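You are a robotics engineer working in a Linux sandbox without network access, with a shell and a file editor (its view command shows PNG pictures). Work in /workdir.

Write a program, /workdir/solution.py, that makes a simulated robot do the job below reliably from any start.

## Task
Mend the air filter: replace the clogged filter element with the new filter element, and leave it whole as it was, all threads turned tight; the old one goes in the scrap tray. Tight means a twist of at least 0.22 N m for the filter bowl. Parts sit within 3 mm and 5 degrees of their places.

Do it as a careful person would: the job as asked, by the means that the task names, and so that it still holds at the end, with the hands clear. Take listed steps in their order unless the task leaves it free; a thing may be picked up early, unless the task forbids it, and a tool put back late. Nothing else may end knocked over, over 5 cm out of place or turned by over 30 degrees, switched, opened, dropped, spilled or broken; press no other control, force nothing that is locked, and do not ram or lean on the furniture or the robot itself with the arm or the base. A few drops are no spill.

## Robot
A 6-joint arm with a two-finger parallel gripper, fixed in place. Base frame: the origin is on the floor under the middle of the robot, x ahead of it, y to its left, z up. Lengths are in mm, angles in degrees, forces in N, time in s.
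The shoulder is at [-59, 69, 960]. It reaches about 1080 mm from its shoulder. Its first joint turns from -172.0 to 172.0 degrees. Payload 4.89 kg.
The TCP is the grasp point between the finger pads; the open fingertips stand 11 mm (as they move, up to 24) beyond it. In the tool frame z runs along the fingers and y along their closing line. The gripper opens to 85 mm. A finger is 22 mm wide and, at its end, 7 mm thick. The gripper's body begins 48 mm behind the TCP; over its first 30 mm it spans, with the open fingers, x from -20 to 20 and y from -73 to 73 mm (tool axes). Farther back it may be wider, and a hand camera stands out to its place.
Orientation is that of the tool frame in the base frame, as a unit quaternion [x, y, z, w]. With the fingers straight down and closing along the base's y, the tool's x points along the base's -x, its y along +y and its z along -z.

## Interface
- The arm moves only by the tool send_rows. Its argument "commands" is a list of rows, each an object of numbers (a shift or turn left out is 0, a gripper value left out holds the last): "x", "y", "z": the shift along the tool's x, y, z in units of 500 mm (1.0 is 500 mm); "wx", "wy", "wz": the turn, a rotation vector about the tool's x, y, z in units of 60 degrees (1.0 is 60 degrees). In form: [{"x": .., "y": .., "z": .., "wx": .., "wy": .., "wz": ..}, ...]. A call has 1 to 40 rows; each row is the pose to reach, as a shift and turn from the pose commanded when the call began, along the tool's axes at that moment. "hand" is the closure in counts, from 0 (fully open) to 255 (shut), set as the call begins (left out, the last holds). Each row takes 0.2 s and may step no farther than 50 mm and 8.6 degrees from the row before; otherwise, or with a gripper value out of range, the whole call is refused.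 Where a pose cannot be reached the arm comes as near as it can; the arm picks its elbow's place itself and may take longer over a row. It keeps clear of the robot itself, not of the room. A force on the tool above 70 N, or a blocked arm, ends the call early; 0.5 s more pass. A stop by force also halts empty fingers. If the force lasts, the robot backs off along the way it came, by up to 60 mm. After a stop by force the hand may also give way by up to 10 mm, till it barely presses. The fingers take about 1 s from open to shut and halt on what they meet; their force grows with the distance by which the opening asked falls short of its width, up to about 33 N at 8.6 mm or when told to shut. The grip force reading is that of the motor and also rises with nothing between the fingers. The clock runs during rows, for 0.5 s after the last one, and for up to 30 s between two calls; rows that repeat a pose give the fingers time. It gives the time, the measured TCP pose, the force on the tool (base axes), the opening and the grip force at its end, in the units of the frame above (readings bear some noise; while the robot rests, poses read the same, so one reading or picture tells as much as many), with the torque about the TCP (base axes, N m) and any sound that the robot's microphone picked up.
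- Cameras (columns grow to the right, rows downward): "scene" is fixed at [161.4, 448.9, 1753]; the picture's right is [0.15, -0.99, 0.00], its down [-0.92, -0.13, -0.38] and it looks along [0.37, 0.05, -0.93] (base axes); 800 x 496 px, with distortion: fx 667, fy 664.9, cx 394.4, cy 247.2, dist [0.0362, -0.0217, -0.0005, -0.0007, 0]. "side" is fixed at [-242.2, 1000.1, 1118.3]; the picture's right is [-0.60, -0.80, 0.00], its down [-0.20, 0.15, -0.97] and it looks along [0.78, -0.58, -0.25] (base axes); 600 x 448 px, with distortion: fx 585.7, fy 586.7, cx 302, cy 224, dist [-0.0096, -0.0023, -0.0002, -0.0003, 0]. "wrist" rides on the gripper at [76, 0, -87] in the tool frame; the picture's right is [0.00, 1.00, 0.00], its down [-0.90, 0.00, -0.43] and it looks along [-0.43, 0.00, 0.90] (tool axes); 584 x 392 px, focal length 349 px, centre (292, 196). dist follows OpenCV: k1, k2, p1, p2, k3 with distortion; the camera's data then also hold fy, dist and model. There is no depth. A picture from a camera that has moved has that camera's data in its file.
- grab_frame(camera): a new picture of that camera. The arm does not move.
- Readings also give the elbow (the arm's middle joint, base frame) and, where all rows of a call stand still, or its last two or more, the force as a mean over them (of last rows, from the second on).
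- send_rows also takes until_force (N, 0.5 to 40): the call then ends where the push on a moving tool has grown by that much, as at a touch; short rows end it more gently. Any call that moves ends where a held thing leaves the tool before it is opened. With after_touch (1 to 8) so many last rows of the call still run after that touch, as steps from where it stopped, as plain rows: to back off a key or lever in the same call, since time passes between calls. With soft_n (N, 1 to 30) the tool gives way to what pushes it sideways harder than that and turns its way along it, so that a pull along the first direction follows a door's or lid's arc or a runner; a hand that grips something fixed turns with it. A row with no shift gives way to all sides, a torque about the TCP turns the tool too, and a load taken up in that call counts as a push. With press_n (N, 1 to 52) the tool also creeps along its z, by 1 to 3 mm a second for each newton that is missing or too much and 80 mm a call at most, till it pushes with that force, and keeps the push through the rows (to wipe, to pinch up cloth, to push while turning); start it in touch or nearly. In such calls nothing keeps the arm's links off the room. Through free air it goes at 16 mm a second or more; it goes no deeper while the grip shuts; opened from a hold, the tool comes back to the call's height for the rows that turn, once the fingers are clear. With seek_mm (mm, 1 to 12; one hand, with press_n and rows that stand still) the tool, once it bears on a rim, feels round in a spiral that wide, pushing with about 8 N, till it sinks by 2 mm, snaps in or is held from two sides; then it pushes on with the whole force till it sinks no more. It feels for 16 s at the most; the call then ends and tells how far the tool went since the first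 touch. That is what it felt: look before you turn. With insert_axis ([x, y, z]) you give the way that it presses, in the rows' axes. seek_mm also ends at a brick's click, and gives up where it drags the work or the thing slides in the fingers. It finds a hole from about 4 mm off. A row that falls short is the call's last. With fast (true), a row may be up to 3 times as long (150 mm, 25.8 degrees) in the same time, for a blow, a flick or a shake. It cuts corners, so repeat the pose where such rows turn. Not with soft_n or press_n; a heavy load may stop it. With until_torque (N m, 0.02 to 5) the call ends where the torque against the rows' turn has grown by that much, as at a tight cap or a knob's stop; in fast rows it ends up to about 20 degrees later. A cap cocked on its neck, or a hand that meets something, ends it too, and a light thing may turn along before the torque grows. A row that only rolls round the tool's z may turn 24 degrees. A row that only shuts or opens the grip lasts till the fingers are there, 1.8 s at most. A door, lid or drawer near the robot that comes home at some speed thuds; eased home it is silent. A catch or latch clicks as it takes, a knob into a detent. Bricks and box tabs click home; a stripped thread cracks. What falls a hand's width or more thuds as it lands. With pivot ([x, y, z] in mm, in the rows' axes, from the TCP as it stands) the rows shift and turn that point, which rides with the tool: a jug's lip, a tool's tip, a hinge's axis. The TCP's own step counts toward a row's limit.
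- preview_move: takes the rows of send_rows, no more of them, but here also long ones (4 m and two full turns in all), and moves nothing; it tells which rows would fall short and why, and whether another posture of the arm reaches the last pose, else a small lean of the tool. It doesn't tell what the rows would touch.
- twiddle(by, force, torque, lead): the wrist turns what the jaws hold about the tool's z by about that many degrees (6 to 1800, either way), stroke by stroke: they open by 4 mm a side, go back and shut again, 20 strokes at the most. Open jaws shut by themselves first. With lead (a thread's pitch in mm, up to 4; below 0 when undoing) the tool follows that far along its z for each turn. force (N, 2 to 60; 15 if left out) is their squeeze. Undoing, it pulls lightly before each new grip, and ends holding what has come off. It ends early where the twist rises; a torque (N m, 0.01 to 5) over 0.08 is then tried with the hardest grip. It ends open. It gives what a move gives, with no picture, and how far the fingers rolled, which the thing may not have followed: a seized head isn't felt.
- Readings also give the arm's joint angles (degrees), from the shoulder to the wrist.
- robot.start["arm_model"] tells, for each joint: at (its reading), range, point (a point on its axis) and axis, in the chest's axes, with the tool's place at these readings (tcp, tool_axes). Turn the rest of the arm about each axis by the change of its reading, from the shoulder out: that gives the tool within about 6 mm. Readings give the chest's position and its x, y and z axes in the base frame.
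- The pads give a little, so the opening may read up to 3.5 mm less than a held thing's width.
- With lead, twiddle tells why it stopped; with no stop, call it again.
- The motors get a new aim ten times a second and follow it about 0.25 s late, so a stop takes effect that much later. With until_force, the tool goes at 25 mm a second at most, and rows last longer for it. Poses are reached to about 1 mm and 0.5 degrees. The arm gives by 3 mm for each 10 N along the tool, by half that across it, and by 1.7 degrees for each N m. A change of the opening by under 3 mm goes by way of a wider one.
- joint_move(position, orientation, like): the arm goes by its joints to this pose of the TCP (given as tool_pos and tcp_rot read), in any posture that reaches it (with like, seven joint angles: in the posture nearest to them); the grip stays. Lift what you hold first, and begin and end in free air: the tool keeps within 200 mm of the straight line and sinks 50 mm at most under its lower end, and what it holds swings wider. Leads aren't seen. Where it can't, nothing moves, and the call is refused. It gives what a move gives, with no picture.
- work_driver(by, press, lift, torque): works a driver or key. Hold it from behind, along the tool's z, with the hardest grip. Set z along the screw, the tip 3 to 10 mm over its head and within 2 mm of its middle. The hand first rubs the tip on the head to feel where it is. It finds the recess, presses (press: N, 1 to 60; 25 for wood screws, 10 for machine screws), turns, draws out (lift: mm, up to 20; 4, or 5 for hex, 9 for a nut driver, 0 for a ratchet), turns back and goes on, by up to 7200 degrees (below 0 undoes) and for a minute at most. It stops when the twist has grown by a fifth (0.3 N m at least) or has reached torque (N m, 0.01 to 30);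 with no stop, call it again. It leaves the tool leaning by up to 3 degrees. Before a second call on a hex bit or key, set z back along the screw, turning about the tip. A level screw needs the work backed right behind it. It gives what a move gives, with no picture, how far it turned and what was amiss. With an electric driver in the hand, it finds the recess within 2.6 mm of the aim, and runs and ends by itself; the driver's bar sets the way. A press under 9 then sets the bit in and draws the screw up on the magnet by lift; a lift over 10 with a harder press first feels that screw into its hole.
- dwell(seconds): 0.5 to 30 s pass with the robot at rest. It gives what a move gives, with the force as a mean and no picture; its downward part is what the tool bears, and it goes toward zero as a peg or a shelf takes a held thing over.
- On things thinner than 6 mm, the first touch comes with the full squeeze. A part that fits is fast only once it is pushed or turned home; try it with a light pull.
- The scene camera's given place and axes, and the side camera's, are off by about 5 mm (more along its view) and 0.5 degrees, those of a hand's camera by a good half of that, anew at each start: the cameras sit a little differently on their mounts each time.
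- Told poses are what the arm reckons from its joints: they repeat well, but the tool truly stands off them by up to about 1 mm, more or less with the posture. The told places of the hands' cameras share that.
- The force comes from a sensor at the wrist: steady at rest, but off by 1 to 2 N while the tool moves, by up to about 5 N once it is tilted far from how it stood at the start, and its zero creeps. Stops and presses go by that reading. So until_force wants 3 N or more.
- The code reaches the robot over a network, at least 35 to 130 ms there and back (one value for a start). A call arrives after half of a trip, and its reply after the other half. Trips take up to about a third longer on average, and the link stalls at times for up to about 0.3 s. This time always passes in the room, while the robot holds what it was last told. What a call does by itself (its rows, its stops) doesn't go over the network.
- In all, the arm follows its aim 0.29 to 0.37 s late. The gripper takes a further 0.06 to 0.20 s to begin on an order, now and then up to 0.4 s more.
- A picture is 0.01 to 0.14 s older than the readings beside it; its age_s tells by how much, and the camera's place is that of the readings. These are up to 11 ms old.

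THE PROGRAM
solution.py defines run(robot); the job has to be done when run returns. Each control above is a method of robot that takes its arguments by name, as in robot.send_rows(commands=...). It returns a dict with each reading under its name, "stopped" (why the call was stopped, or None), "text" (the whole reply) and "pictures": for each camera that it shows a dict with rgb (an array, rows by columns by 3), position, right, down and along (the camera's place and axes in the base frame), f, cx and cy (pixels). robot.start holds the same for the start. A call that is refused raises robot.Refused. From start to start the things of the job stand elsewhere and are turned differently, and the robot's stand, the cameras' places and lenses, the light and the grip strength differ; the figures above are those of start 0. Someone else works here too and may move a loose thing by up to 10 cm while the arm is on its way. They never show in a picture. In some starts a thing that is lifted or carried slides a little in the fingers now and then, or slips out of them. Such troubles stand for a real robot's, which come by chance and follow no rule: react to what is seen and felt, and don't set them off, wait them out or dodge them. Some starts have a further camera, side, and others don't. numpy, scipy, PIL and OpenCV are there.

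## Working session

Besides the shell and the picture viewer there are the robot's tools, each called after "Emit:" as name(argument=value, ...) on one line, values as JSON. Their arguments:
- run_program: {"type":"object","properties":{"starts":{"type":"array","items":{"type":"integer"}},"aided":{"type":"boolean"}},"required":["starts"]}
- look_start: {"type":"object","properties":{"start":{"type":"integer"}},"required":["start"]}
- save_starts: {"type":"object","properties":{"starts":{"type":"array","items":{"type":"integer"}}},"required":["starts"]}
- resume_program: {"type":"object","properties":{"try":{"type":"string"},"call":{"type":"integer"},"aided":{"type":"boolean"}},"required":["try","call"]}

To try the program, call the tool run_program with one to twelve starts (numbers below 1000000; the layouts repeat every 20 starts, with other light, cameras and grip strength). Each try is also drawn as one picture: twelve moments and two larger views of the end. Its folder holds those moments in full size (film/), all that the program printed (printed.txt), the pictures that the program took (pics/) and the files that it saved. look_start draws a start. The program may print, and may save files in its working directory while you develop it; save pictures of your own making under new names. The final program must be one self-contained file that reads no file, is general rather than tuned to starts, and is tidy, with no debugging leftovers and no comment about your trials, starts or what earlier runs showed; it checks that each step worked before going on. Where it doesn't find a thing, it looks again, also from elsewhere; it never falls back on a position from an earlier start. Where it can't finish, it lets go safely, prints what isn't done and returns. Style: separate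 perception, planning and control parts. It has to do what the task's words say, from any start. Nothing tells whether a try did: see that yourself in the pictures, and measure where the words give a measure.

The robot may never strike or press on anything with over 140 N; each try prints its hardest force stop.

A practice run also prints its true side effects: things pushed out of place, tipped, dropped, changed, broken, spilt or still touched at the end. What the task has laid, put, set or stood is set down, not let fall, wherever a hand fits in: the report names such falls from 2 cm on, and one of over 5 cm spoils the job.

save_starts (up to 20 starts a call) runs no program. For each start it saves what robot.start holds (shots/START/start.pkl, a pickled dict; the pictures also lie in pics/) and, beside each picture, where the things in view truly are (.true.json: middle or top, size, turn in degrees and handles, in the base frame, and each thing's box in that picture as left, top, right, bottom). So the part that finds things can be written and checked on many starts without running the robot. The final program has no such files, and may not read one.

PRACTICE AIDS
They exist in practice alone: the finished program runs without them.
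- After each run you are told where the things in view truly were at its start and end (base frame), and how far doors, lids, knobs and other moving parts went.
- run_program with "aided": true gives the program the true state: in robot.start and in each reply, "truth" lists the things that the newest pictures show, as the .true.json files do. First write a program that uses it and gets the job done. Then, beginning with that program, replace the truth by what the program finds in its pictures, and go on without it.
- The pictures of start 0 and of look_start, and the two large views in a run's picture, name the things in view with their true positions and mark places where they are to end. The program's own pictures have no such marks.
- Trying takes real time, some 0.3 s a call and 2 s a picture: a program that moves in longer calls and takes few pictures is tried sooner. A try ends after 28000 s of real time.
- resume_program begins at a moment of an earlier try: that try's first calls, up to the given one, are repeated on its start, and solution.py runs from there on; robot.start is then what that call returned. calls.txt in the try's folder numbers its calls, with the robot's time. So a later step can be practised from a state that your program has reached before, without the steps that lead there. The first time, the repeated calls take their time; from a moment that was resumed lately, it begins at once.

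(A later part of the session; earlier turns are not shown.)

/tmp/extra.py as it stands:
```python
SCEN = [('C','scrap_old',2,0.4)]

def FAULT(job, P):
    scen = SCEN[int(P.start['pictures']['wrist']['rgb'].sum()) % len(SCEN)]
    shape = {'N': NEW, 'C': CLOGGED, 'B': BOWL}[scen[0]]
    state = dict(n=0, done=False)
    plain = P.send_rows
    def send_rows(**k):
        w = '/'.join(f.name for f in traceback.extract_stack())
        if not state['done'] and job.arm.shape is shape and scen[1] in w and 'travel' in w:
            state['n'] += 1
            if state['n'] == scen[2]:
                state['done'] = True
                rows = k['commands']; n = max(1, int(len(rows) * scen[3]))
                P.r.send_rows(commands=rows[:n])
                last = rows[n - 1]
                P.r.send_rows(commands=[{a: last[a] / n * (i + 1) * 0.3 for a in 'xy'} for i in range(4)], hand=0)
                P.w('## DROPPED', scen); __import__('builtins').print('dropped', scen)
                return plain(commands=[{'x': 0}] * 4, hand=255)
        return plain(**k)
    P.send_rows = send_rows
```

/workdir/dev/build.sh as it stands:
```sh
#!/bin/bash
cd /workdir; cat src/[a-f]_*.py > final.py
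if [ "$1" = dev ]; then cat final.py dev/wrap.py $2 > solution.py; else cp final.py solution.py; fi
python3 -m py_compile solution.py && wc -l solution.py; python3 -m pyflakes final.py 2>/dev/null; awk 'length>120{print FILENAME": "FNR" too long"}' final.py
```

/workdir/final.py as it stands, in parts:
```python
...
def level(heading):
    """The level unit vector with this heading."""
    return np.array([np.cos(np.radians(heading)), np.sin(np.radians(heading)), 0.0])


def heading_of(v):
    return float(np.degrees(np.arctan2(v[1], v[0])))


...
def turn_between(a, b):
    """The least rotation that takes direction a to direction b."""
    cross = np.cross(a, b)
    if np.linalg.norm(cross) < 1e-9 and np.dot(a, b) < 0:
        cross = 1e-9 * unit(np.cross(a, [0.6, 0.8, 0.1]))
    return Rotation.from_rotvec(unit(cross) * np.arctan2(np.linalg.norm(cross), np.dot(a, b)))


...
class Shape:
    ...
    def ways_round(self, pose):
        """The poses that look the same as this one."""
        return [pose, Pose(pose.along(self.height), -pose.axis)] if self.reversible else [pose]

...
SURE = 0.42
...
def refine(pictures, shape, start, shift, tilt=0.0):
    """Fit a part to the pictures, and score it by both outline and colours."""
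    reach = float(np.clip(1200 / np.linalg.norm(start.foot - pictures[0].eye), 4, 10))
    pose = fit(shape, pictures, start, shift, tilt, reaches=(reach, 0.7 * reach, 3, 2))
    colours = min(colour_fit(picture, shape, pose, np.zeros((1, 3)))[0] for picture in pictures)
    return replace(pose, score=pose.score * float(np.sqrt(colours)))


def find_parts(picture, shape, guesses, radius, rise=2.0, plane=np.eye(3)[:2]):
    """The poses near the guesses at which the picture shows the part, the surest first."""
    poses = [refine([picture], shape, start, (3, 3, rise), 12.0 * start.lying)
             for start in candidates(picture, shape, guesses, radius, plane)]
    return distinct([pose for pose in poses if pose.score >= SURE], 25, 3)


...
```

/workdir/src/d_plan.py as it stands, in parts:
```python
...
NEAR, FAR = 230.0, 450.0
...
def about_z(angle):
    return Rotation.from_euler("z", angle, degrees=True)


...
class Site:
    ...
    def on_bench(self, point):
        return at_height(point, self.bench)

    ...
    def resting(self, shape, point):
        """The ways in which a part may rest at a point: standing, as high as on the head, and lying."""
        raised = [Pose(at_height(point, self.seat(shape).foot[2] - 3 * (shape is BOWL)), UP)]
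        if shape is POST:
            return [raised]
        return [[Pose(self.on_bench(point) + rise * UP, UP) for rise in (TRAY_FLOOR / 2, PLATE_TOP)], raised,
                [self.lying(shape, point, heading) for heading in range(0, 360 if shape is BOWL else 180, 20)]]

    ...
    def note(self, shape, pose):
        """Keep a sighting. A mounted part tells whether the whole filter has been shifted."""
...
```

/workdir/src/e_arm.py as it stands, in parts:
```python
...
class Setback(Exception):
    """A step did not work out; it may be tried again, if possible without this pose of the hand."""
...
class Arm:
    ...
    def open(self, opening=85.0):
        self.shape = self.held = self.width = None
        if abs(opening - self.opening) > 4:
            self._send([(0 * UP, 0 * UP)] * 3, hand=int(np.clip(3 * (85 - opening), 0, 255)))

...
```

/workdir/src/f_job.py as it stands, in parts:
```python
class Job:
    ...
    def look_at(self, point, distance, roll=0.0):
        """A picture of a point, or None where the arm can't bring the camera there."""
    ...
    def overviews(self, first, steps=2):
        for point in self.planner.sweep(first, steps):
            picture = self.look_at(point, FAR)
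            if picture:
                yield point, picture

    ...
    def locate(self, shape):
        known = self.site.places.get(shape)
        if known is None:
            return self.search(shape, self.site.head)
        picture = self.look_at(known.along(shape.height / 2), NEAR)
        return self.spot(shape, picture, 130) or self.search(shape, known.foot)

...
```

```bash
cd /workdir && cat src/d_plan.py src/e_arm.py
```

```text
# ----------------------------------------------------------------------------
# Planning: places of things in, poses of the hand out
# ----------------------------------------------------------------------------

CAMERA = np.array([76.0, 0.0, -87.0])
PAD = 13.0
GRIP_HEIGHT = {BOWL: 43.0, CLOGGED: 27.0, NEW: 30.0}
WIDTH = {BOWL: 49.0, CLOGGED: 30.0, NEW: 30.0}
LEANS = (0, 8, 16, 24, 32)
NEAR, FAR = 230.0, 450.0


@dataclass
class Hand:
    """A pose of the tool."""
    position: np.ndarray
    rotation: Rotation

    @property
    def fingers(self):
        return self.rotation.apply(UP)

    def shifted(self, shift):
        return Hand(self.position + shift, self.rotation)

    def backed(self, distance):
        return self.shifted(-distance * self.fingers)

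    def at_least(self, z):
        return self.shifted(max(z - self.position[2], 0.0) * UP)

    def is_like(self, other):
        """Whether the fingers of both stand in about the same places."""
        closing = self.rotation.as_matrix()[:, 1] @ other.rotation.as_matrix()[:, 1]
        return np.linalg.norm(self.position - other.position) < 6 and abs(closing) > 0.9

    def to_world(self, pose):
        return Pose(self.rotation.apply(pose.foot) + self.position, self.rotation.apply(pose.axis))

    def to_local(self, pose):
        back = self.rotation.inv()
        return Pose(back.apply(pose.foot - self.position), back.apply(pose.axis))


@dataclass
class Grip:
    """A way to hold a part: the poses of the hand and of the part, and its width between the pads."""
    hand: Hand
    part: Pose
    width: float
    drawback: float = 0.0


def about_z(angle):
    return Rotation.from_euler("z", angle, degrees=True)


def facing(heading, lean=0.0):
    """Fingers down and the camera looking towards the heading; a lean swings the fingertips that way."""
    return about_z(heading) * Rotation.from_euler("y", 180.0 - lean, degrees=True)


class Reach:
    """What the arm can do, from the lengths of its links."""

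    LINKS, SIDESTEP, WRIST, HAND = 817.0, 134.0, 100.0, 242.0

    def __init__(self, start):
        self.shoulder = np.add(start["chest position"], start["arm_model"]["point"][0])

    def outward(self, position, fingers=-UP):
        """The heading of the plane in which the arm lies."""
        wrist = position - self.HAND * fingers - self.shoulder
        return heading_of(wrist) - np.degrees(np.arcsin(self.SIDESTEP / max(np.hypot(*wrist[:2]), self.SIDESTEP)))

    def rolled(self, position, fingers, roll):
        """The hand's pose with the last joint at this angle."""
        x = unit(np.cross(level(self.outward(position, fingers) + 90), fingers))
        return Hand(position, Rotation.from_matrix(np.stack([x, np.cross(fingers, x), fingers], 1)) * about_z(roll))

    def roll(self, hand):
        """The angle of the last joint."""
        unrolled = self.rolled(hand.position, hand.fingers, 0.0)
        return float((unrolled.rotation.inv() * hand.rotation).as_rotvec(degrees=True)[2])

    def allows(self, hand):
        heading = self.outward(hand.position, hand.fingers)
        forearm_end = (self.rolled(hand.position, hand.fingers, 0.0).rotation.apply([self.WRIST, 0, -self.HAND])
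                       + hand.position - self.shoulder - self.SIDESTEP * level(heading + 90))
        return (np.linalg.norm(forearm_end) < 0.975 * self.LINKS and forearm_end @ level(heading) > 300
                and abs(heading) < 165 and abs(self.roll(hand)) < 155)

    def drawn_in(self, hand):
        """The pose, brought nearer to the robot as far as it takes to reach it."""
        inward = -level(self.outward(hand.position, hand.fingers))
        nearer = (hand.shifted(distance * inward) for distance in range(0, 300, 10))
        return next((option for option in nearer if self.allows(option)), hand)

    def path(self, start, goal, step):
        """Poses along a straight line, on which the last joint never passes its stop."""
        swing = turn_between(start.fingers, goal.fingers).as_rotvec()
        rolls = self.roll(start), self.roll(goal)
        count = int(np.linalg.norm(goal.position - start.position) / step) + 1
        while True:
            poses = [self.rolled(start.position + share * (goal.position - start.position),
                                 Rotation.from_rotvec(share * swing).apply(start.fingers),
                                 rolls[0] + share * (rolls[1] - rolls[0])) for share in np.linspace(0, 1, count + 1)]
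            turn = np.degrees(max((a.rotation.inv() * b.rotation).magnitude() for a, b in zip(poses, poses[1:])))
            if turn < 7.5 or count > 200:
                return poses[1:]
            count = int(count * turn / 7.5) + 1


class Site:
    """What is known of the work place.

    head is the middle of the top of the filter's head, places holds the parts that
    are not in the hand, and mounted names those of them that are fixed on the head.
    """

    def __init__(self, head):
        self.head = head
        self.mounted = {POST, CLOGGED, BOWL}
        self.places = {POST: self.seat(POST), CLOGGED: self.seat(CLOGGED), BOWL: Pose(head, UP)}
        self.scrap_tray = self.free_spot = None

    @property
    def bench(self):
        return self.head[2] - HEAD_TOP

    def on_bench(self, point):
        return at_height(point, self.bench)

    def seat(self, shape):
        """Where a part comes to rest when it is put on the head."""
        return Pose(self.head + SEAT[shape] * UP, UP)

    def lying(self, shape, point, heading):
        return Pose(self.on_bench(point) + shape.radius * UP - shape.height / 2 * level(heading), level(heading))

    def resting(self, shape, point):
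        """The ways in which a part may rest at a point: standing, as high as on the head, and lying."""
        raised = [Pose(at_height(point, self.seat(shape).foot[2] - 3 * (shape is BOWL)), UP)]
        if shape is POST:
            return [raised]
        return [[Pose(self.on_bench(point) + rise * UP, UP) for rise in (TRAY_FLOOR / 2, PLATE_TOP)], raised,
                [self.lying(shape, point, heading) for heading in range(0, 360 if shape is BOWL else 180, 20)]]

    def at_seat_height(self, shape, pose):
        return not pose.lying and -10 < pose.foot[2] - self.head[2] < SEAT[shape] + 3.5

    def is_seated(self, shape):
        pose = self.places.get(shape)
        return pose is not None and self.at_seat_height(shape, pose) and apart(pose.foot, self.head) < 3

    def is_scrapped(self, shape):
        pose = self.places.get(shape)
        return (None not in (pose, self.scrap_tray) and pose.foot[2] < self.bench + TRAY_FLOOR + 4
                and self.scrap_tray.inside_by(pose.foot) > 15)

    def note(self, shape, pose):
        """Keep a sighting. A mounted part tells whether the whole filter has been shifted."""
        self.places[shape] = pose
        if not self.at_seat_height(shape, pose):
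            self.mounted.discard(shape)
        if shape in self.mounted and apart(pose.foot, self.head) > 1.5:
            self.head = at_height(pose.foot, self.head[2])
        for part in self.mounted:
            rise = np.clip(self.places[part].foot[2] - self.head[2], 0, SEAT[BOWL]) if part is BOWL else SEAT[part]
            self.places[part] = Pose(self.head + rise * UP, UP)
        return self.places[shape]

    def forget(self, shape):
        self.mounted.discard(shape)
        self.places.pop(shape, None)

    def obstacles(self):
        """Upright cylinders round the things: middle of the top, radius."""
        return [(self.head, 60.0)] + [
            (pose.along(shape.height / 2) + shape.radius * UP, 0.6 * shape.height) if pose.lying
            else (pose.along(shape.height), shape.radius) for shape, pose in self.places.items()]

    def top(self, near=None):
        """The height of the tallest thing, of all or of those near a point."""
        return max([self.bench + TRAY_RIM] + [top[2] for top, radius in self.obstacles()
                                              if near is None or apart(top, near) < radius + 50])

    def clearance(self, grip):
        """The least gap between balls that cover the open hand and the things that are not right under it."""
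        span = grip.width / 2 + 15
        balls = np.array([(0, -span, 8, 13), (0, span, 8, 13), (0, -span - 8, -16, 13), (0, span + 8, -16, 13),
                          (0, -50, -55, 24), (0, 50, -55, 24), (0, 0, -85, 38), (*CAMERA, 30), (0, 0, -150, 45)])
        middles = grip.hand.rotation.apply(balls[:, :3]) + grip.hand.position
        gaps = [np.hypot(np.maximum(np.hypot(*(middles - top)[:, :2].T) - radius, 0),
                         np.maximum(middles[:, 2] - top[2], 0)) - balls[:, 3]
                for top, radius in self.obstacles() if apart(top, grip.hand.position) > 22]
        return float(np.min(gaps, initial=100.0))


class Planner:
    """Chooses views, grips and places within the arm's reach and clear of the things on the bench."""

    def __init__(self, reach, site):
        self.reach, self.site = reach, site
        self.failed = []

    def view(self, point, distance, slant, roll=0.0):
        """A pose, not far behind the filter, from which the camera sees a point at this slant to the fingers."""
        seen_at = CAMERA + distance * np.array([-np.sin(np.radians(slant)), 0.0, np.cos(np.radians(slant))])
        rotations = (facing(self.reach.outward(point), lean) * about_z(roll) for lean in LEANS)
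        hands = (Hand(point - rotation.apply(seen_at), rotation) for rotation in rotations)
        farthest = apart(self.site.head, self.reach.shoulder) + 200
        return next((hand for hand in hands
                     if self.reach.allows(hand) and apart(hand.position, self.reach.shoulder) < farthest), None)

    def views_round(self, bowl):
        """Poses from which the bowl shows how the camera sits on the hand."""
        tip = bowl.along(BOWL.height)
        heading = self.reach.outward(tip)
        hands = [Hand(tip, facing(heading + turn, lean)).backed(distance)
                 for turn, lean, distance in ((0, 0, 120), (0, 30, 45), (0, -20, 45), (-110, 0, 45), (110, 0, 45))]
        return [hand for hand in hands if self.reach.allows(hand)]

    def sweep(self, first, steps):
        """Points of the bench to look at, from the first one on, to either side round the robot."""
        offset = first - self.reach.shoulder
        radius = np.hypot(*offset[:2])
        for side in sorted(range(-steps, steps + 1), key=abs):
            direction = level(heading_of(offset) + np.degrees(side * 240 / radius))
            for distance in (radius, radius - 140):
                yield self.site.on_bench(self.reach.shoulder + distance * direction)

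    def _cost(self, grip):
        if not all(map(self.reach.allows, (grip.hand, grip.hand.shifted(130 * UP)))):
            return np.inf
        lean = np.degrees(np.arccos(np.clip(-grip.hand.fingers[2], -1, 1)))
        overhang = max(-grip.hand.fingers @ level(self.reach.outward(grip.hand.position)), 0.0)
        return (grip.drawback + 40 * sum(map(grip.hand.is_like, self.failed)) - min(self.site.clearance(grip), 15)
                + abs(self.reach.roll(grip.hand)) / 20 + lean / 3 + 30 * overhang)

    def _best(self, grips):
        """The reachable grip that has failed least, with much room and little lean, roll and overhang, or None."""
        grip = min(grips, key=self._cost)
        return grip if np.isfinite(self._cost(grip)) else None

    def grip_standing(self, shape, pose):
        """From above, with the fingertips higher than the rim of a tray."""
        heading = self.reach.outward(pose.foot)
        pad = pose.along(GRIP_HEIGHT[shape])
        pad[2] = max(pad[2], self.site.bench + TRAY_RIM + 14)
        return self._best(Grip(Hand(pad + 11 * np.sin(np.radians(lean)) * UP, facing(heading + turn, lean)).backed(PAD),
                               pose, WIDTH[shape]) for turn in range(-135, 136, 15) for lean in LEANS)

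    def grip_lying(self, shape, pose):
        """From above: low down across the part, or higher than a tray's rim, which takes an element by its ends."""
        middle, across = pose.along(min(GRIP_HEIGHT[shape], shape.height / 2)), heading_of(pose.axis)
        low = middle + (17 - shape.radius) * UP
        if shape is BOWL:
            ways = [(low, across, WIDTH[BOWL]), (middle, across, WIDTH[BOWL])]
        else:
            high = at_height(middle, max(low[2], self.site.bench + TRAY_RIM + 12))
            ways = [(high, across + 90, shape.height), (low, across, WIDTH[shape])]
        return self._best(Grip(Hand(pad, facing(heading + turn, lean)).backed(PAD), pose, width, 20.0 * rank)
                          for rank, (pad, heading, width) in enumerate(ways)
                          for turn in (0, 180) for lean in (-16, -8, 0, 8, 16))

    def grip_to_raise(self, shape, pose):
        """Aslant over the top of a lying part, so that the hand is still above it once it is upright."""
        def grip(part):
            pad = part.along(min(GRIP_HEIGHT[shape], 0.6 * shape.height))
            pad[2] = max(pad[2], self.site.bench + 19)
            return Grip(Hand(pad, facing(heading_of(part.axis), -55)).backed(PAD), part, WIDTH[shape])

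        return self._best(map(grip, shape.ways_round(pose)))

    def lying_place(self, shape, spot):
        """How to lay a part down at a spot, so that it can be raised from there."""
        def cost(pose):
            grip = self.grip_to_raise(shape, pose)
            return self._cost(grip) if grip else np.inf

        return min((self.site.lying(shape, spot, self.reach.outward(spot) + turn)
                    for turn in (-90, 90, -120, 120)), key=cost)

    def placing(self, shape, held, hand, target):
        """The hand's pose that puts the held part at the target, or None."""
        axis, middle = hand.to_world(held).axis, shape.height / 2
        if target.lying:
            turns = [about_z(heading_of(way.axis) - heading_of(axis)) for way in shape.ways_round(target)]
        else:
            turns = [about_z(angle) * turn_between(axis, target.axis) for angle in range(0, 360, 15)]
        rotations = [turn * hand.rotation for turn in turns]
        grip = self._best(Grip(Hand(target.along(middle) - rotation.apply(held.along(middle)), rotation),
                               target, WIDTH[shape]) for rotation in rotations)
        return grip and grip.hand

    def free_spot(self, pictures):
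        """A spot of bare bench near the filter, with room all round, or None."""
        plan = Plan(pictures, self.site.on_bench(self.site.head), 360, 4.0)
        room = plan.room()
        distance = np.linalg.norm((plan.points - self.site.head)[..., :2], axis=-1)
        merit = np.where((room > 55) & (distance > 150), np.minimum(room, 100) - 0.3 * distance, -np.inf)
        spots = plan.points.reshape(-1, 3)[np.argsort(-merit, axis=None)[:np.isfinite(merit).sum():5]]
        return next((spot for spot in spots if self.reach.allows(self.reach.rolled(spot + 260 * UP, -UP, 0))), None)


# ----------------------------------------------------------------------------
# Control: moving the arm, and the steps of the job
# ----------------------------------------------------------------------------

class Setback(Exception):
    """A step did not work out; it may be tried again, if possible without this pose of the hand."""

    def __init__(self, message, hand=None):
        super().__init__(message)
        self.hand = hand


class Arm:
    """The robot's moves and readings, and what the hand holds."""

    def __init__(self, robot, reach):
        self.robot, self.reach = robot, reach
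        self.mount = np.zeros(6)
        self.shape = self.held = self.width = None
        self._read(robot.start)

    def _read(self, reply):
        self.hand = Hand(np.array(reply["tool_pos"], float), Rotation.from_quat(reply["tcp_rot"]))
        self.opening = reply["gripper_width"]
        self.twist = -float(np.dot(reply["torque"], self.hand.fingers))

    def _send(self, steps, **options):
        """Run (shift, turn) steps in the tool's axes; tells whether something stopped them."""
        rows = [dict(zip(("x", "y", "z", "wx", "wy", "wz"), np.r_[np.divide(shift, 500), np.divide(turn, 60)].tolist()))
                for shift, turn in steps]
        try:
            reply = self.robot.send_rows(commands=rows, **options)
        except self.robot.Refused as refusal:
            raise Setback(f"a move was refused ({refusal})") from None
        self._read(reply)
        if self.has_lost_hold():
            raise Setback(f"the {self.shape.name} has slipped out of the fingers")
        return bool(reply["stopped"])

    def _follow(self, goal, step, **options):
        while True:
            poses = self.reach.path(self.hand, goal, step)
            part = (poses + poses[-1:])[:40]
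            back = self.hand.rotation.inv()
            steps = [(back.apply(pose.position - self.hand.position), (back * pose.rotation).as_rotvec(degrees=True))
                     for pose in part]
            if self._send(steps, **options):
                return True
            if np.linalg.norm(self.hand.position - part[-1].position) > 8:
                raise Setback("the arm fell short of a pose")
            if len(poses) <= 40:
                return False

    def move(self, goal, step=35.0):
        if self._follow(goal, step):
            raise Setback("the arm was stopped on its way")

    def settle(self, goal):
        """Move, and take up what error is left."""
        self.move(goal)
        if np.linalg.norm(self.hand.position - goal.position) > 0.3:
            self.move(goal)

    def feel(self, goal, force, step):
        """Move until the push on the hand has grown by this force; tells whether it did."""
        return self._follow(goal, step, until_force=force)

    def lower(self, goal):
        """Lower the held part till it rests, at about this pose of the hand. A rub on the way does not end that."""
        for force in (4.5, 8, 8, 8, 8):
            height = self.hand.position[2]
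            self.feel(goal.shifted(-12 * UP), force, 2.5)
            if not goal.position[2] + 2 < self.hand.position[2] < height - 1:
                break

    def screw(self, angle, pitch=0.0, **options):
        """Roll the hand about its axis, following a right-hand thread; tells whether something stopped it."""
        pieces = int(abs(angle) / 150) + 1
        shares = np.linspace(0, angle / pieces, int(abs(angle) / pieces / (8 if pitch else 20)) + 2)[1:]
        steps = [(share * pitch / 360 * UP, share * UP) for share in [*shares, shares[-1]]]
        return any(self._send(steps, **options) for _ in range(pieces))

    def wait(self, seconds):
        self._read(self.robot.dwell(seconds=seconds))

    def open(self, opening=85.0):
        self.shape = self.held = self.width = None
        if abs(opening - self.opening) > 4:
            self._send([(0 * UP, 0 * UP)] * 3, hand=int(np.clip(3 * (85 - opening), 0, 255)))

    def close(self, width):
        """Shut the fingers on something this wide."""
        self._send([(0 * UP, 0 * UP)] * 5, hand=255)
        if not width - 5 < self.opening < width + 2:
            setback = Setback(f"the fingers shut to {self.opening:.0f} mm instead of {width:.0f} mm", self.hand)
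            self.open()
            raise setback

    def hold(self, shape, pose):
        self.shape, self.held, self.width = shape, self.hand.to_local(pose), self.opening

    def holds_from_above(self):
        return self.held.tilt > 135

    def has_lost_hold(self):
        return self.shape is not None and self.opening < self.width - 8

    def hang(self):
        """How far from the TCP the fingertips or the held part reach."""
        return float(np.linalg.norm(part_block(self.shape, self.held), axis=1).max()) if self.shape else 27.0

    def look(self, past_held=True):
        """A picture of the hand's camera, blind to the fingers and, if so asked, to what they hold."""
        blind = [self.hand.rotation.apply(block) + self.hand.position for block in finger_blocks(self.opening)]
        if self.shape and past_held:
            blind.append(part_block(self.shape, self.hand.to_world(self.held)))
        return Picture(self.robot.grab_frame(camera="wrist")["pictures"]["wrist"], self.mount, blind)
```

```bash
cd /workdir && cat src/f_job.py
```

```text
class Job:
    """The steps of the job. Each looks before it acts, and checks its result."""

    USUAL_BENCH = 740.0
    HOVER = 60.0
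    STROKE_END = 140.0
    TIGHT = 0.35
    SETBACKS = 14

    def __init__(self, robot):
        self.robot = robot
        self.reach = Reach(robot.start)
        self.arm = Arm(robot, self.reach)
        self.planner = Planner(self.reach, None)
        self.calibrated = self.tight = self.checked = False
        self.fallen = None
        self.assume(self.first_guess())

    def assume(self, head):
        self.site = self.planner.site = Site(head)

    def first_guess(self):
        """Where to look first: at the bowl or the scrap tray if a fixed camera shows one, else ahead of the hand."""
        pictures = [Picture(data) for name, data in self.robot.start["pictures"].items() if name != "wrist"]
        middle = at_height(self.reach.shoulder, self.USUAL_BENCH + HEAD_TOP)
        for picture in pictures:
            bowl = find_part(picture, BOWL, [Pose(middle + rise * UP, UP) for rise in (-40, 0, 40)], 1000, 15.0)
            if bowl:
                return bowl.foot
        tray = find_tray(pictures, "red", middle - HEAD_TOP * UP, 1000) if pictures else None
        if tray:
            return at_height(tray.middle, middle[2])
        return middle + 650 * level(heading_of(self.arm.hand.position - middle))

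    # Getting about and finding things

    def travel(self, goal):
        """Go up, across and down again, clear of the things on the bench."""
        arm = self.arm
        distance = apart(arm.hand.position, goal.position)
        if distance > 10 or (goal.rotation.inv() * arm.hand.rotation).magnitude() > 0.3:
            clear = self.site.top() + 15 + arm.hang()
            route = [arm.hand.at_least(clear), goal.at_least(clear)]
            if distance > 300:
                route[1:1] = [hand.at_least(self.site.bench + 330) for hand in (arm.hand, goal)]
            for hand in route:
                if np.linalg.norm(hand.position - arm.hand.position) > 2 or hand is route[-1]:
                    arm.move(self.reach.drawn_in(hand))
        if goal.position[2] > arm.hand.position[2] + 2:
            arm.move(goal, 20.0)
        elif np.linalg.norm(goal.position - arm.hand.position) > 2 and arm.feel(goal, 8, 10.0):
            raise Setback("something is in the hand's way")

    def look_at(self, point, distance, roll=0.0):
        """A picture of a point, or None where the arm can't bring the camera there."""
        hand = self.planner.view(point, distance, 14 if self.arm.shape or distance > NEAR else 20, roll)
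        if hand is None:
            return None
        self.travel(hand)
        if not self.arm.shape:
            self.arm.open()
        return self.arm.look()

    def overviews(self, first, steps=2):
        for point in self.planner.sweep(first, steps):
            picture = self.look_at(point, FAR)
            if picture:
                yield point, picture

    def spot(self, shape, picture, radius):
        """Find a part near the place where it was last seen, or None."""
        known = self.site.places[shape]
        rise = 0.0 if shape is not BOWL and shape in self.site.mounted else 2.0
        pose = picture and (find_part(picture, shape, [known], radius, rise) or confirm(picture, shape, known, rise))
        return pose and self.site.note(shape, pose)

    def search(self, shape, first):
        """Look from one place after another, till two views agree on where the part is."""
        for point, picture in self.overviews(first):
            for guesses in self.site.resting(shape, point):
                for pose in find_parts(picture, shape, guesses, 340):
                    second = self.look_at(self.site.on_bench(pose.foot), FAR, roll=70)
                    pose = second and refine([picture, second], shape, pose, (4, 4, 8), 12.0 * pose.lying)
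                    if pose and pose.score >= SURE:
                        return self.site.note(shape, pose)
        raise Setback(f"the {shape.name} is nowhere to be seen")

    def locate(self, shape):
        known = self.site.places.get(shape)
        if known is None:
            return self.search(shape, self.site.head)
        picture = self.look_at(known.along(shape.height / 2), NEAR)
        return self.spot(shape, picture, 130) or self.search(shape, known.foot)

    def locate_scrap_tray(self):
        known = self.site.scrap_tray
        picture = known and self.look_at(known.middle, NEAR)
        tray = picture and find_tray([picture], "red", known.middle, 30)
        if not tray or apart(tray.middle, known.middle) > 15:
            trays = (find_tray([picture], "red", point, 300)
                     for point, picture in self.overviews(known.middle if known else self.site.head))
            tray = next((tray for tray in trays if tray and tray.score > 0.6), None)
        if tray is None:
            raise Setback("the scrap tray is nowhere to be seen")
        self.site.scrap_tray = tray
        return tray

    def locate_free_spot(self):
        pictures = []
        for _, picture in self.overviews(self.site.head, 1):
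            pictures.append(picture)
            self.site.free_spot = self.planner.free_spot(pictures) if len(pictures) > 1 else None
            if self.site.free_spot is not None:
                return self.site.free_spot
        raise Setback("there is no free spot on the bench")

    # Handling parts

    def enclose(self, shape, plan_grip):
        """Bring the open fingers round a part, looking again on the way, for it may have been moved."""
        arm, pose, shift = self.arm, self.site.places[shape], np.inf
        for _ in range(4):
            grip = plan_grip(shape, pose)
            if grip is None:
                raise Setback(f"the {shape.name} is out of reach")
            self.travel(grip.hand.backed(self.HOVER))
            if shift < 10:
                break
            arm.open(grip.width + 32)
            seen = self.spot(shape, arm.look(), 110)
            if seen is None:
                raise Setback(f"the {shape.name} is no longer where it was")
            pose, shift = seen, seen.distance(pose)
        else:
            raise Setback(f"the {shape.name} does not keep still")
        arm.settle(grip.hand.backed(self.HOVER))
        blocked = arm.feel(grip.hand, 6, 8.0)
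        seen = self.spot(shape, arm.look(), 15)
        if blocked or seen is None or seen.distance(pose) > 4:
            arm.move(grip.hand.backed(self.HOVER), 15.0)
            raise Setback(f"the fingers did not get round the {shape.name}", grip.hand)
        return grip

    def pull(self):
        """Lift a little with a light pull; tells whether the part came along."""
        start = self.arm.hand
        if self.arm.feel(start.shifted(8 * UP), 5 + 5 * (self.arm.shape is not BOWL), 1.5):
            self.arm.move(start)
            return False
        return True

    def take(self, shape, plan_grip):
        """Pick a part up, unscrewing it if it is the bowl on its thread."""
        grip = self.enclose(shape, plan_grip)
        if shape is BOWL and self.site.is_seated(BOWL):
            self.unscrew(grip.part.foot[2])
        else:
            self.arm.close(grip.width)
            self.arm.hold(shape, grip.part)
            if not self.pull():
                raise Setback(f"the {shape.name} is stuck")
        self.site.forget(shape)

    def check_hold(self):
        """Measure anew how the part sits in the hand, and tell where it is."""
        arm = self.arm
        expected = arm.hand.to_world(arm.held)
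        pose = find_held(arm.look(past_held=False), arm.shape, expected, arm.hand) or expected
        arm.hold(arm.shape, pose)
        return pose

    def set_down(self, target):
        """Lower the held part till it rests at the target, and let go of it."""
        arm, shape = self.arm, self.arm.shape
        lift = (self.site.top(target.foot) + 15 - part_block(shape, target)[:, 2].min()) * UP
        for measured in (False, True):
            if measured:
                self.check_hold()
            hand = self.planner.placing(shape, arm.held, arm.hand, target)
            if hand is None:
                raise Setback(f"the place for the {shape.name} is out of reach")
            self.travel(hand.shifted(lift))
        arm.settle(hand.shifted(lift))
        arm.lower(hand)
        rest = self.check_hold()
        miss = (rest.along(shape.height / 2) - target.along(shape.height / 2))[2]
        if abs(miss) > 3.5:
            arm.move(hand.shifted(lift), 10.0)
            raise Setback(f"the {shape.name} stopped {miss:+.0f} mm from its place", hand)
        arm.open(arm.width + 28)
        self.site.note(shape, rest)

    def put_aside(self):
        """Set the held part down on the bare bench."""
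        spot = self.locate_free_spot() if self.site.free_spot is None else self.site.free_spot
        self.site.free_spot = None
        if self.arm.holds_from_above():
            self.set_down(Pose(spot, UP))
        else:
            self.set_down(self.planner.lying_place(self.arm.shape, spot))

    def fetch(self, shape):
        """Get a part into the hand so that it can be set down upright. A fallen one is first laid out for that."""
        if self.arm.shape is shape and self.arm.holds_from_above():
            return
        if self.arm.shape:
            self.put_aside()
        if not self.locate(shape).lying:
            self.take(shape, self.planner.grip_standing)
            return
        self.locate_free_spot()
        self.locate(shape)
        self.take(shape, self.planner.grip_lying)
        self.put_aside()
        self.take(shape, self.planner.grip_to_raise)

    # Working the thread

    def regrip(self, roll, height):
        """Take the bowl, whose foot is at this height, with the wrist wound back to roll; tells the idle twist."""
        arm, bowl = self.arm, Pose(at_height(self.site.head, height), UP)
        arm.open(WIDTH[BOWL] + 19)
        arm.screw(roll - self.reach.roll(arm.hand))
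        arm.settle(self.reach.rolled(bowl.along(GRIP_HEIGHT[BOWL] + PAD), -UP, roll))
        idle = arm.twist
        arm.close(WIDTH[BOWL])
        arm.hold(BOWL, bowl)
        return idle

    def unscrew(self, height):
        self.tight = False
        for _ in range(8):
            self.regrip(self.STROKE_END, height)
            if self.arm.screw(-2 * self.STROKE_END, PITCH, until_torque=0.8):
                raise Setback("the bowl does not turn")
            if self.pull():
                return
            height = min(height + 2 * self.STROKE_END * PITCH / 360, self.site.seat(BOWL).foot[2])
        raise Setback("the bowl does not come off its thread")

    def nip_up(self, idle, limit):
        """Turn on in small steps till the twist reaches the limit, or for 24 degrees; tells the twist."""
        for _ in range(8):
            self.arm.screw(3, PITCH)
            if self.arm.twist - idle >= limit:
                break
        return self.arm.twist - idle

    def screw_home(self, height):
        """Screw the bowl down; tells whether it got tight, rather than jamming high up on its thread."""
        arm, twist = self.arm, 0.0
        while height > self.site.head[2] - 4:
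            idle = self.regrip(-self.STROKE_END, max(height, self.site.head[2]))
            if twist > 0.15 or arm.screw(2 * self.STROKE_END, PITCH, until_torque=0.12):
                height -= (self.reach.roll(arm.hand) + self.STROKE_END) * PITCH / 360
                if height > self.site.head[2] + 3.5 and self.nip_up(idle, 0.2) >= 0.2:
                    return False
                twist = self.nip_up(idle, self.TIGHT)
                if twist >= 0.85 * self.TIGHT:
                    print(f"The bowl is tight at {twist:.2f} N m.")
                    return True
                height -= 0.2
            else:
                height -= 2 * self.STROKE_END * PITCH / 360
        raise Setback("the bowl turns without getting tight")

    # The steps

    def find_filter(self):
        """Find the bowl, and learn from it how the camera sits on the hand."""
        arm = self.arm
        arm.move(arm.hand.at_least(self.site.bench + 340))
        for point, picture in self.overviews(self.site.head, 6):
            guesses = [Pose(point + (HEAD_TOP + rise) * UP, UP) for rise in (-30, 0, 30)]
            rough = find_part(picture, BOWL, guesses, 340, 12.0)
            if rough is None:
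                continue
            self.assume(rough.foot)
            pictures = []
            for hand in self.planner.views_round(rough):
                self.travel(hand)
                pictures.append(arm.look())
            bowl, mount = calibrate(pictures, rough)
            if bowl is None:
                raise Setback("the views of the bowl do not agree")
            arm.mount, self.calibrated = mount, True
            self.assume(bowl.foot)
            return
        raise Setback("the filter is nowhere to be seen")

    def find_supplies(self):
        self.locate_free_spot()
        self.search(NEW, self.site.head)
        self.locate_scrap_tray()

    def pick_up_fallen(self):
        self.fetch(self.fallen)
        self.fallen = None

    def take_off_bowl(self):
        self.fetch(BOWL)
        self.put_aside()

    def scrap_old_element(self):
        self.fetch(CLOGGED)
        self.set_down(Pose(self.locate_scrap_tray().middle + TRAY_FLOOR * UP, UP))
        self.locate(CLOGGED)
        if not self.site.is_scrapped(CLOGGED):
            raise Setback("the clogged element is not in the scrap tray")

    def mount_part(self, shape, onto):
        self.fetch(shape)
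        self.locate(onto)
        if onto not in self.site.mounted:
            raise Setback(f"the {onto.name} is not in its place")
        self.set_down(self.site.seat(shape))
        self.locate(shape)
        if not self.site.is_seated(shape):
            raise Setback(f"the {shape.name} does not sit on the filter's head")
        self.site.mounted.add(shape)
        self.site.note(shape, self.site.seat(shape))

    def tighten_bowl(self):
        self.locate(BOWL)
        home = self.screw_home(self.enclose(BOWL, self.planner.grip_standing).part.foot[2])
        self.arm.open()
        bowl = self.spot(BOWL, self.arm.look(), 15) or self.locate(BOWL)
        self.tight = home and BOWL in self.site.mounted and bowl.foot[2] < self.site.head[2] + 2.5
        if not self.tight:
            self.fetch(BOWL)
            raise Setback("the bowl jammed before it was home")

    def check_scrap(self):
        self.locate_scrap_tray()
        self.locate(CLOGGED)
        self.checked = self.site.is_scrapped(CLOGGED)

    def open_steps(self):
        """What is still to be done, in order, each with the way to do it."""
        site = self.site
        steps = [
            ("find the filter", self.calibrated, self.find_filter),
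            ("find the new element and the scrap tray", site.scrap_tray, self.find_supplies),
            ("pick up what has fallen", self.fallen is None, self.pick_up_fallen),
            ("take off the bowl", NEW in site.mounted or not site.is_seated(BOWL), self.take_off_bowl),
            ("put the clogged element in the scrap tray", site.is_scrapped(CLOGGED), self.scrap_old_element),
            ("fit the new element", NEW in site.mounted, lambda: self.mount_part(NEW, POST)),
            ("put the bowl back on", {NEW, BOWL} <= site.mounted, lambda: self.mount_part(BOWL, NEW)),
            ("screw the bowl tight", self.tight, self.tighten_bowl),
            ("check the scrap tray", self.checked, self.check_scrap)]
        return [(name, action) for name, done, action in steps if not done]

    def recover(self, setback):
        """Note what has failed or fallen, and let go of what has not been lifted."""
        arm = self.arm
        if setback.hand:
            self.planner.failed.append(setback.hand)
        if arm.has_lost_hold():
            self.fallen = arm.shape
            self.site.forget(arm.shape)
            self.site.note(arm.shape, Pose(self.site.on_bench(arm.hand.position), UP))
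            arm.open()
            arm.wait(4)
        elif arm.shape in self.site.places:
            arm.open()

    def let_go(self):
        """Set down what is held, if need be right below the hand, and lift the hand clear."""
        arm = self.arm
        with suppress(Setback):
            if arm.shape:
                self.put_aside()
        with suppress(Setback):
            if arm.shape:
                arm.feel(Hand(self.site.on_bench(arm.hand.position), arm.hand.rotation), 4.5, 3.0)
        with suppress(Setback):
            arm.open()
            arm.move(self.reach.drawn_in(arm.hand.at_least(self.site.top() + 100)))

    def do(self):
        setbacks = 0
        while self.open_steps() and setbacks < self.SETBACKS:
            name, action = self.open_steps()[0]
            print(f"Next: {name}.")
            try:
                action()
            except Setback as setback:
                print(f"Setback: {setback}.")
                setbacks += 1
                with suppress(Setback):
                    self.recover(setback)
        left = [name for name, _ in self.open_steps()]
        self.let_go()
        print(f"Not done: {'; '.join(left)}." if left else "The air filter is mended.")


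def run(robot):
    Job(robot).do()
```

```bash
cd /workdir && cp -r src /tmp/src_before_fix && python3 - <<'EOF'
import re
p='src/f_job.py'
s=open(p).read()
old=s[s.index("    def search(self, shape, first):"):s.index("    def locate(self, shape):")]
new='''    def identify(self, shape, picture, point, distance):
        """Find a part, however it rests, in a picture of a point, and make sure of it by a second view; or None."""
        for guesses in self.site.resting(shape, point):
            for pose in find_parts(picture, shape, guesses, 0.755 * distance):
                second = self.look_at(self.site.on_bench(pose.foot), distance, roll=70)
                pose = second and refine([picture, second], shape, pose, (4, 4, 8), 12.0 * pose.lying)
                if pose and pose.score >= SURE:
                    return self.site.note(shape, pose)
        return None

    def search(self, shape, first):
        """Look from one place after another, and at last closely at the filter's dark foot."""
        for point, picture in self.overviews(first):
            pose = self.identify(shape, picture, point, FAR)
            if pose:
                return pose
        foot = self.site.on_bench(self.site.head)
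        for roll in (0, -110, 110):
            picture = self.look_at(foot, NEAR, roll)
            pose = picture and self.identify(shape, picture, foot, NEAR)
            if pose:
                return pose
        raise Setback(f"the {shape.name} is nowhere to be seen")

'''
s=s.replace(old,new).replace("0.755 * distance","0.75 * distance")
open(p,'w').write(s)
p='src/d_plan.py'
s=open(p).read()
old="""            turns = [about_z(heading_of(way.axis) - heading_of(axis)) for way in shape.ways_round(target)]
"""
new="""            levelling = turn_between(axis, level(heading_of(axis)))
            turns = [about_z(heading_of(way.axis) - heading_of(axis)) * levelling for way in shape.ways_round(target)]
"""
assert old in s
open(p,'w').write(s.replace(old,new))
EOF
cat dev/scen.sh dev/drop.py dev/wrap.py; ls runs | tail -15
```

```text
#!/bin/bash
cd /workdir; (echo "SCEN = $1"; cat dev/drop.py) > /tmp/extra.py; dev/build.sh dev /tmp/extra.py

def FAULT(job, P):
    scen = SCEN[int(P.start['pictures']['wrist']['rgb'].sum()) % len(SCEN)]
    shape = {'N': NEW, 'C': CLOGGED, 'B': BOWL}[scen[0]]
    state = dict(n=0, done=False)
    plain = P.send_rows
    def send_rows(**k):
        w = '/'.join(f.name for f in traceback.extract_stack())
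        if not state['done'] and job.arm.shape is shape and scen[1] in w and 'travel' in w:
            state['n'] += 1
            if state['n'] == scen[2]:
                state['done'] = True
                rows = k['commands']; n = max(1, int(len(rows) * scen[3]))
                P.r.send_rows(commands=rows[:n])
                last = rows[n - 1]
                P.r.send_rows(commands=[{a: last[a] / n * (i + 1) * 0.3 for a in 'xy'} for i in range(4)], hand=0)
                P.w('## DROPPED', scen); __import__('builtins').print('dropped', scen)
                return plain(commands=[{'x': 0}] * 4, hand=255)
        return plain(**k)
    P.send_rows = send_rows


# ---- development wrapper ----
import pickle, time, traceback
FAULT = None
_plain_run = run
class Proxy:
    def __init__(s, robot):
        s.r, s.start, s.Refused, s.L, s.f, s.job, s.last = robot, robot.start, robot.Refused, [], open('trace.txt', 'w'), None, robot.start
    def w(s, *a):
        print(*a, file=s.f, flush=True)
    def where(s):
        return '/'.join(f.name for f in traceback.extract_stack()[:-2] if f.name[0] not in '_<' and f.name not in ('run', 'do', 'main', 'where'))[-70:]
    def send_rows(s, **k):
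        r = s.last = s.r.send_rows(**k)
        ex = [t for t in r['text'].split('\n') if t.split(':')[0] not in ('clock','tool_pos','tcp_rot','force','torque','gripper_width','finger_force','joint angles','elbow','chest position','chest axes',"joints allow a turn about the tool's z of",'mean force')]
        s.w(f"{r['clock']:.0f} {s.where()} n={len(k['commands'])} p={r['tool_pos']} j6={r['joint angles'][6]} F={r['force']} Tz={r['torque'][2]} w={r['gripper_width']} {[e[:70] for e in ex] or ''}")
        return r
    def dwell(s, **k):
        s.last = s.r.dwell(**k); return s.last
    def grab_frame(s, **k):
        r = s.r.grab_frame(**k); p = dict(r['pictures']['wrist']); p['rgb'] = cv2.imencode('.png', p['rgb'])[1]
        a = s.job.arm
        s.L.append(dict(tag=s.where(), pic=p, truth=r.get('truth', []), pos=s.last['tool_pos'], rot=s.last['tcp_rot'], w=s.last['gripper_width'], mount=a.mount.copy(), head=s.job.site.head.copy(), held=a.shape and (a.shape.name, a.held.foot, a.held.axis)))
        s.T = {t['name']: t for t in r.get('truth', []) if 'centre' in t}
        s.w(f"PIC {len(s.L) - 1} {s.where()}", {n[:3] + n[7]: (t['centre'], t.get('tilt')) for n, t in s.T.items() if 'element' in n or 'bowl' in n})
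        return r
def run(robot):
    np.set_printoptions(precision=1, suppress=True)
    P = Proxy(robot); G = globals(); P.T = {}
    def logged(name):
        fn = G[name]
        def g(*a, **k):
            t = time.process_time(); out = fn(*a, **k)
            shape = next((x for x in a if isinstance(x, Shape)), BOWL); t = time.process_time() - t
            one = out[0] if name == 'calibrate' else out
            if name == 'find_tray': P.w('   ', name, out); return out
            if name == 'calibrate': P.w('    mount', None if out[1] is None else np.round(out[1], 2).tolist())
            if name == 'find_parts' and a[3] == 18: return out
            for p in (one if isinstance(one, list) else [one]) or [None]:
                if p is None: P.w(f'    {name} {shape.name}: None {t:.1f}s'); continue
                tr = P.T.get({BOWL: 'filter bowl', NEW: 'new filter element', CLOGGED: 'clogged filter element'}.get(shape))
                err = p.along(shape.height / 2) - tr['centre'] if tr else ''
                P.w(f'    {name} {shape.name}: foot {p.foot} tilt {p.tilt:.1f} score {p.score:.2f} err {err} {t:.1f}s')
            return out
        G[name] = g
    for n in ('find_parts', 'find_held', 'calibrate', 'find_tray'): logged(n)
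    def pr(*a):
        P.w('##', *a)
        if not a[0].startswith('Next'): __import__('builtins').print(*a)
    G['print'] = lambda *a, **k: __import__('builtins').print(*a, **k) if k else pr(*a)
    try:
        job = P.job = Job(P)
        if FAULT: FAULT(job, P)
        job.do()
    finally:
        pickle.dump(P.L, open('log.pkl', 'wb'))
016_start59
017_start36
017_start37
017_start40
017_start42
017_start44
017_start60
017_start61
018_start35
018_start36
018_start37
018_start42
019_start42
019_start62
019_start63
```

```bash
cd /workdir && for r in runs/017_* runs/018_* runs/019_*; do echo "== $r"; grep -v '^Next' $r/printed.txt | head -8; done; grep -n '^SCEN' solution.py
```

```text
== runs/017_start36
dropped ('B', 'mount_part', 2, 0.3)
Setback: the bowl has slipped out of the fingers.
Setback: the bowl is nowhere to be seen.
Setback: the bowl is nowhere to be seen.
Setback: the bowl is nowhere to be seen.
Setback: the bowl is nowhere to be seen.
Setback: the bowl is nowhere to be seen.
Setback: the bowl is nowhere to be seen.
== runs/017_start37
dropped ('B', 'take_off_bowl', 2, 0.6)
Setback: the bowl has slipped out of the fingers.
Setback: the bowl has slipped out of the fingers.
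Setback: the arm fell short of a pose.
Setback: the arm fell short of a pose.
Setback: the arm fell short of a pose.
Setback: the arm fell short of a pose.
Setback: the arm fell short of a pose.
== runs/017_start40
dropped ('C', 'scrap_old', 2, 0.15)
Setback: the clogged element has slipped out of the fingers.
The bowl is tight at 0.36 N m.
The air filter is mended.
== runs/017_start42
dropped ('C', 'scrap_old', 2, 0.4)
Setback: the clogged element has slipped out of the fingers.
Setback: the fingers did not get round the clogged element.
Setback: the fingers did not get round the clogged element.
Setback: the fingers did not get round the clogged element.
Setback: the fingers did not get round the clogged element.
Setback: the fingers did not get round the clogged element.
Setback: the fingers did not get round the clogged element.
== runs/017_start44
dropped ('C', 'scrap_old', 2, 0.4)
Setback: the clogged element has slipped out of the fingers.
The bowl is tight at 0.38 N m.
The air filter is mended.
== runs/017_start60
dropped ('B', 'take_off_bowl', 2, 0.6)
Setback: the bowl has slipped out of the fingers.
The bowl is tight at 0.38 N m.
The air filter is mended.
== runs/017_start61
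dropped ('B', 'take_off_bowl', 2, 0.6)
Setback: the bowl has slipped out of the fingers.
The bowl is tight at 0.39 N m.
The air filter is mended.
== runs/018_start35
dropped ('B', 'mount_part', 2, 0.5)
Setback: the bowl has slipped out of the fingers.
The bowl is tight at 0.38 N m.
The air filter is mended.
== runs/018_start36
dropped ('B', 'mount_part', 2, 0.5)
Setback: the bowl has slipped out of the fingers.
The bowl is tight at 0.36 N m.
The air filter is mended.
== runs/018_start37
dropped ('B', 'take_off_bowl', 2, 0.6)
Setback: the bowl has slipped out of the fingers.
The bowl is tight at 0.37 N m.
The air filter is mended.
== runs/018_start42
dropped ('B', 'take_off_bowl', 2, 0.6)
Setback: the bowl has slipped out of the fingers.
The bowl is tight at 0.35 N m.
The air filter is mended.
== runs/019_start42
dropped ('C', 'scrap_old', 2, 0.4)
Setback: the clogged element has slipped out of the fingers.
Setback: the clogged element is nowhere to be seen.
Setback: the clogged element is nowhere to be seen.
Setback: the clogged element is nowhere to be seen.
Setback: the clogged element is nowhere to be seen.
Setback: the clogged element is nowhere to be seen.
Setback: the clogged element is nowhere to be seen.
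== runs/019_start62
dropped ('C', 'scrap_old', 2, 0.4)
Setback: the clogged element has slipped out of the fingers.
Setback: the clogged element stopped -4 mm from its place.
The bowl is tight at 0.35 N m.
The air filter is mended.
== runs/019_start63
dropped ('C', 'scrap_old', 2, 0.4)
Setback: the clogged element has slipped out of the fingers.
Setback: the clogged element stopped +6 mm from its place.
Setback: the clogged element stopped +7 mm from its place.
Setback: the clogged element stopped +7 mm from its place.
Setback: the clogged element stopped +5 mm from its place.
Setback: the clogged element has slipped out of the fingers.
The bowl is tight at 0.40 N m.
1432:SCEN = [('C','scrap_old',2,0.4)]
```

```bash
cd /workdir && dev/scen.sh "[('C','scrap_old',2,0.4)]"
```

```text
1466 solution.py
```

Emit:
run_program(starts=[42,62,63], aided=true)

```text
start 42: the program ran to its end; ended at 634 s after 358 calls; force stops 0; side effects: element old was dropped, not set down; picture: runs/020_start42/film.png
truly, at the start (base frame, mm): new filter element middle [589.0, 615.0, 764.0], turned 170.0 degrees; filter bowl middle [490.0, 505.0, 847.0], turned -90.0 degrees; clogged filter element middle [490.0, 505.0, 830.0], turned -90.0 degrees; scrap tray top [415.0, 670.0, 744.0], turned -90.0 degrees; filter stand middle [490.0, 505.0, 792.0], turned -90.0 degrees
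truly, at the end (base frame, mm): new filter element middle [591.0, 616.0, 764.0], turned 170.0 degrees; filter bowl middle [491.0, 345.0, 787.0], turned 160.0 degrees; clogged filter element middle [499.0, 595.0, 755.0], turned -15.0 degrees; scrap tray top [416.0, 672.0, 744.0], turned -89.0 degrees; filter stand middle [490.0, 505.0, 792.0], turned -90.0 degrees; spares tray middle [574.0, 654.0, 750.0], turned -93.0 degrees; scrap tray middle [416.0, 672.0, 750.0], turned -89.0 degrees; leaflet middle [794.0, 391.0, 873.0], turned -100.0 degrees; folded blue t-shirt middle [514.0, 931.0, 769.0], turned -89.0 degrees; folded blue t-shirt middle [531.0, 936.0, 749.0], turned -91.0 degrees
dropped ('C', 'scrap_old', 2, 0.4)
Setback: the clogged element has slipped out of the fingers.
Setback: the fingers did not get round the clogged element.
Setback: the fingers did not get round the clogged element.
Setback: the fingers did not get round the clogged element.
Setback: the fingers did not get round the clogged element.
Setback: the fingers did not get round the clogged element.
Setback: the fingers did not get round the clogged element.
Setback: the fingers did not get round the clogged element.
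Setback: the fingers did not get round the clogged element.
Setback: the fingers did not get round the clogged element.
Setback: the fingers did not get round the clogged element.
Setback: the fingers did not get round the clogged element.
Setback: the fingers did not get round the clogged element.
Setback: the fingers did not get round the clogged element.
Not done: pick up what has fallen; put the clogged element in the scrap tray; fit the new element; put the bowl back on; screw the bowl tight; check the scrap tray.

start 62: the program ran to its end; ended at 784 s after 351 calls; force stops 0; side effects: none; picture: runs/020_start62/film.png
truly, at the start (base frame, mm): new filter element middle [589.0, 615.0, 764.0], turned 170.0 degrees; filter bowl middle [490.0, 505.0, 847.0], turned -90.0 degrees; clogged filter element middle [490.0, 505.0, 830.0], turned -90.0 degrees; scrap tray top [415.0, 670.0, 744.0], turned -90.0 degrees
truly, at the end (base frame, mm): new filter element middle [490.0, 505.0, 830.0], turned 169.0 degrees; filter bowl middle [490.0, 505.0, 847.0], turned -178.0 degrees; clogged filter element middle [416.0, 670.0, 764.0], turned -145.0 degrees; scrap tray top [415.0, 670.0, 744.0], turned -90.0 degrees; scrap tray middle [415.0, 670.0, 750.0], turned -90.0 degrees; filter stand middle [490.0, 505.0, 792.0], turned -90.0 degrees; spares tray middle [572.0, 653.0, 750.0], turned -93.0 degrees; folded blue t-shirt middle [514.0, 931.0, 769.0], turned -89.0 degrees; folded blue t-shirt middle [531.0, 936.0, 749.0], turned -91.0 degrees
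dropped ('C', 'scrap_old', 2, 0.4)
Setback: the clogged element has slipped out of the fingers.
Setback: the clogged element is nowhere to be seen.
The bowl is tight at 0.37 N m.
The air filter is mended.

start 63: the program ran to its end; ended at 486 s after 243 calls; force stops 0; side effects: none; picture: runs/020_start63/film.png
truly, at the start (base frame, mm): new filter element middle [543.0, 622.0, 764.0], turned 96.0 degrees; filter bowl middle [390.0, 505.0, 847.0], turned -90.0 degrees; clogged filter element middle [390.0, 505.0, 830.0], turned -90.0 degrees; scrap tray top [315.0, 670.0, 744.0], turned -90.0 degrees; leaflet middle [727.0, 418.0, 873.0], turned -102.0 degrees; red filter middle [546.0, 80.0, 753.0], turned -90.0 degrees; extension tube middle [620.0, 80.0, 756.0], turned -90.0 degrees; optics holder middle [620.0, 80.0, 745.0], turned -90.0 degrees; camera lens middle [694.0, 80.0, 789.0], turned -90.0 degrees; filter stand middle [390.0, 505.0, 792.0], turned -90.0 degrees; camera body middle [530.0, -35.0, 766.0], turned -90.0 degrees; spares tray middle [513.0, 580.0, 750.0], turned -89.0 degrees; lock ring middle [670.0, -35.0, 746.0], turned -90.0 degrees
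truly, at the end (base frame, mm): new filter element middle [390.0, 505.0, 830.0], turned 93.0 degrees; filter bowl middle [390.0, 505.0, 847.0], turned 179.0 degrees; clogged filter element middle [315.0, 670.0, 764.0], turned -141.0 degrees; scrap tray top [315.0, 670.0, 744.0], turned -90.0 degrees; scrap tray middle [315.0, 670.0, 750.0], turned -90.0 degrees; filter stand middle [390.0, 505.0, 792.0], turned -90.0 degrees; spares tray middle [513.0, 580.0, 750.0], turned -89.0 degrees; folded blue t-shirt middle [414.0, 931.0, 769.0], turned -89.0 degrees; folded blue t-shirt middle [431.0, 936.0, 749.0], turned -91.0 degrees
dropped ('C', 'scrap_old', 2, 0.4)
Setback: the clogged element has slipped out of the fingers.
Setback: the fingers did not get round the new element.
The bowl is tight at 0.37 N m.
The air filter is mended.
```

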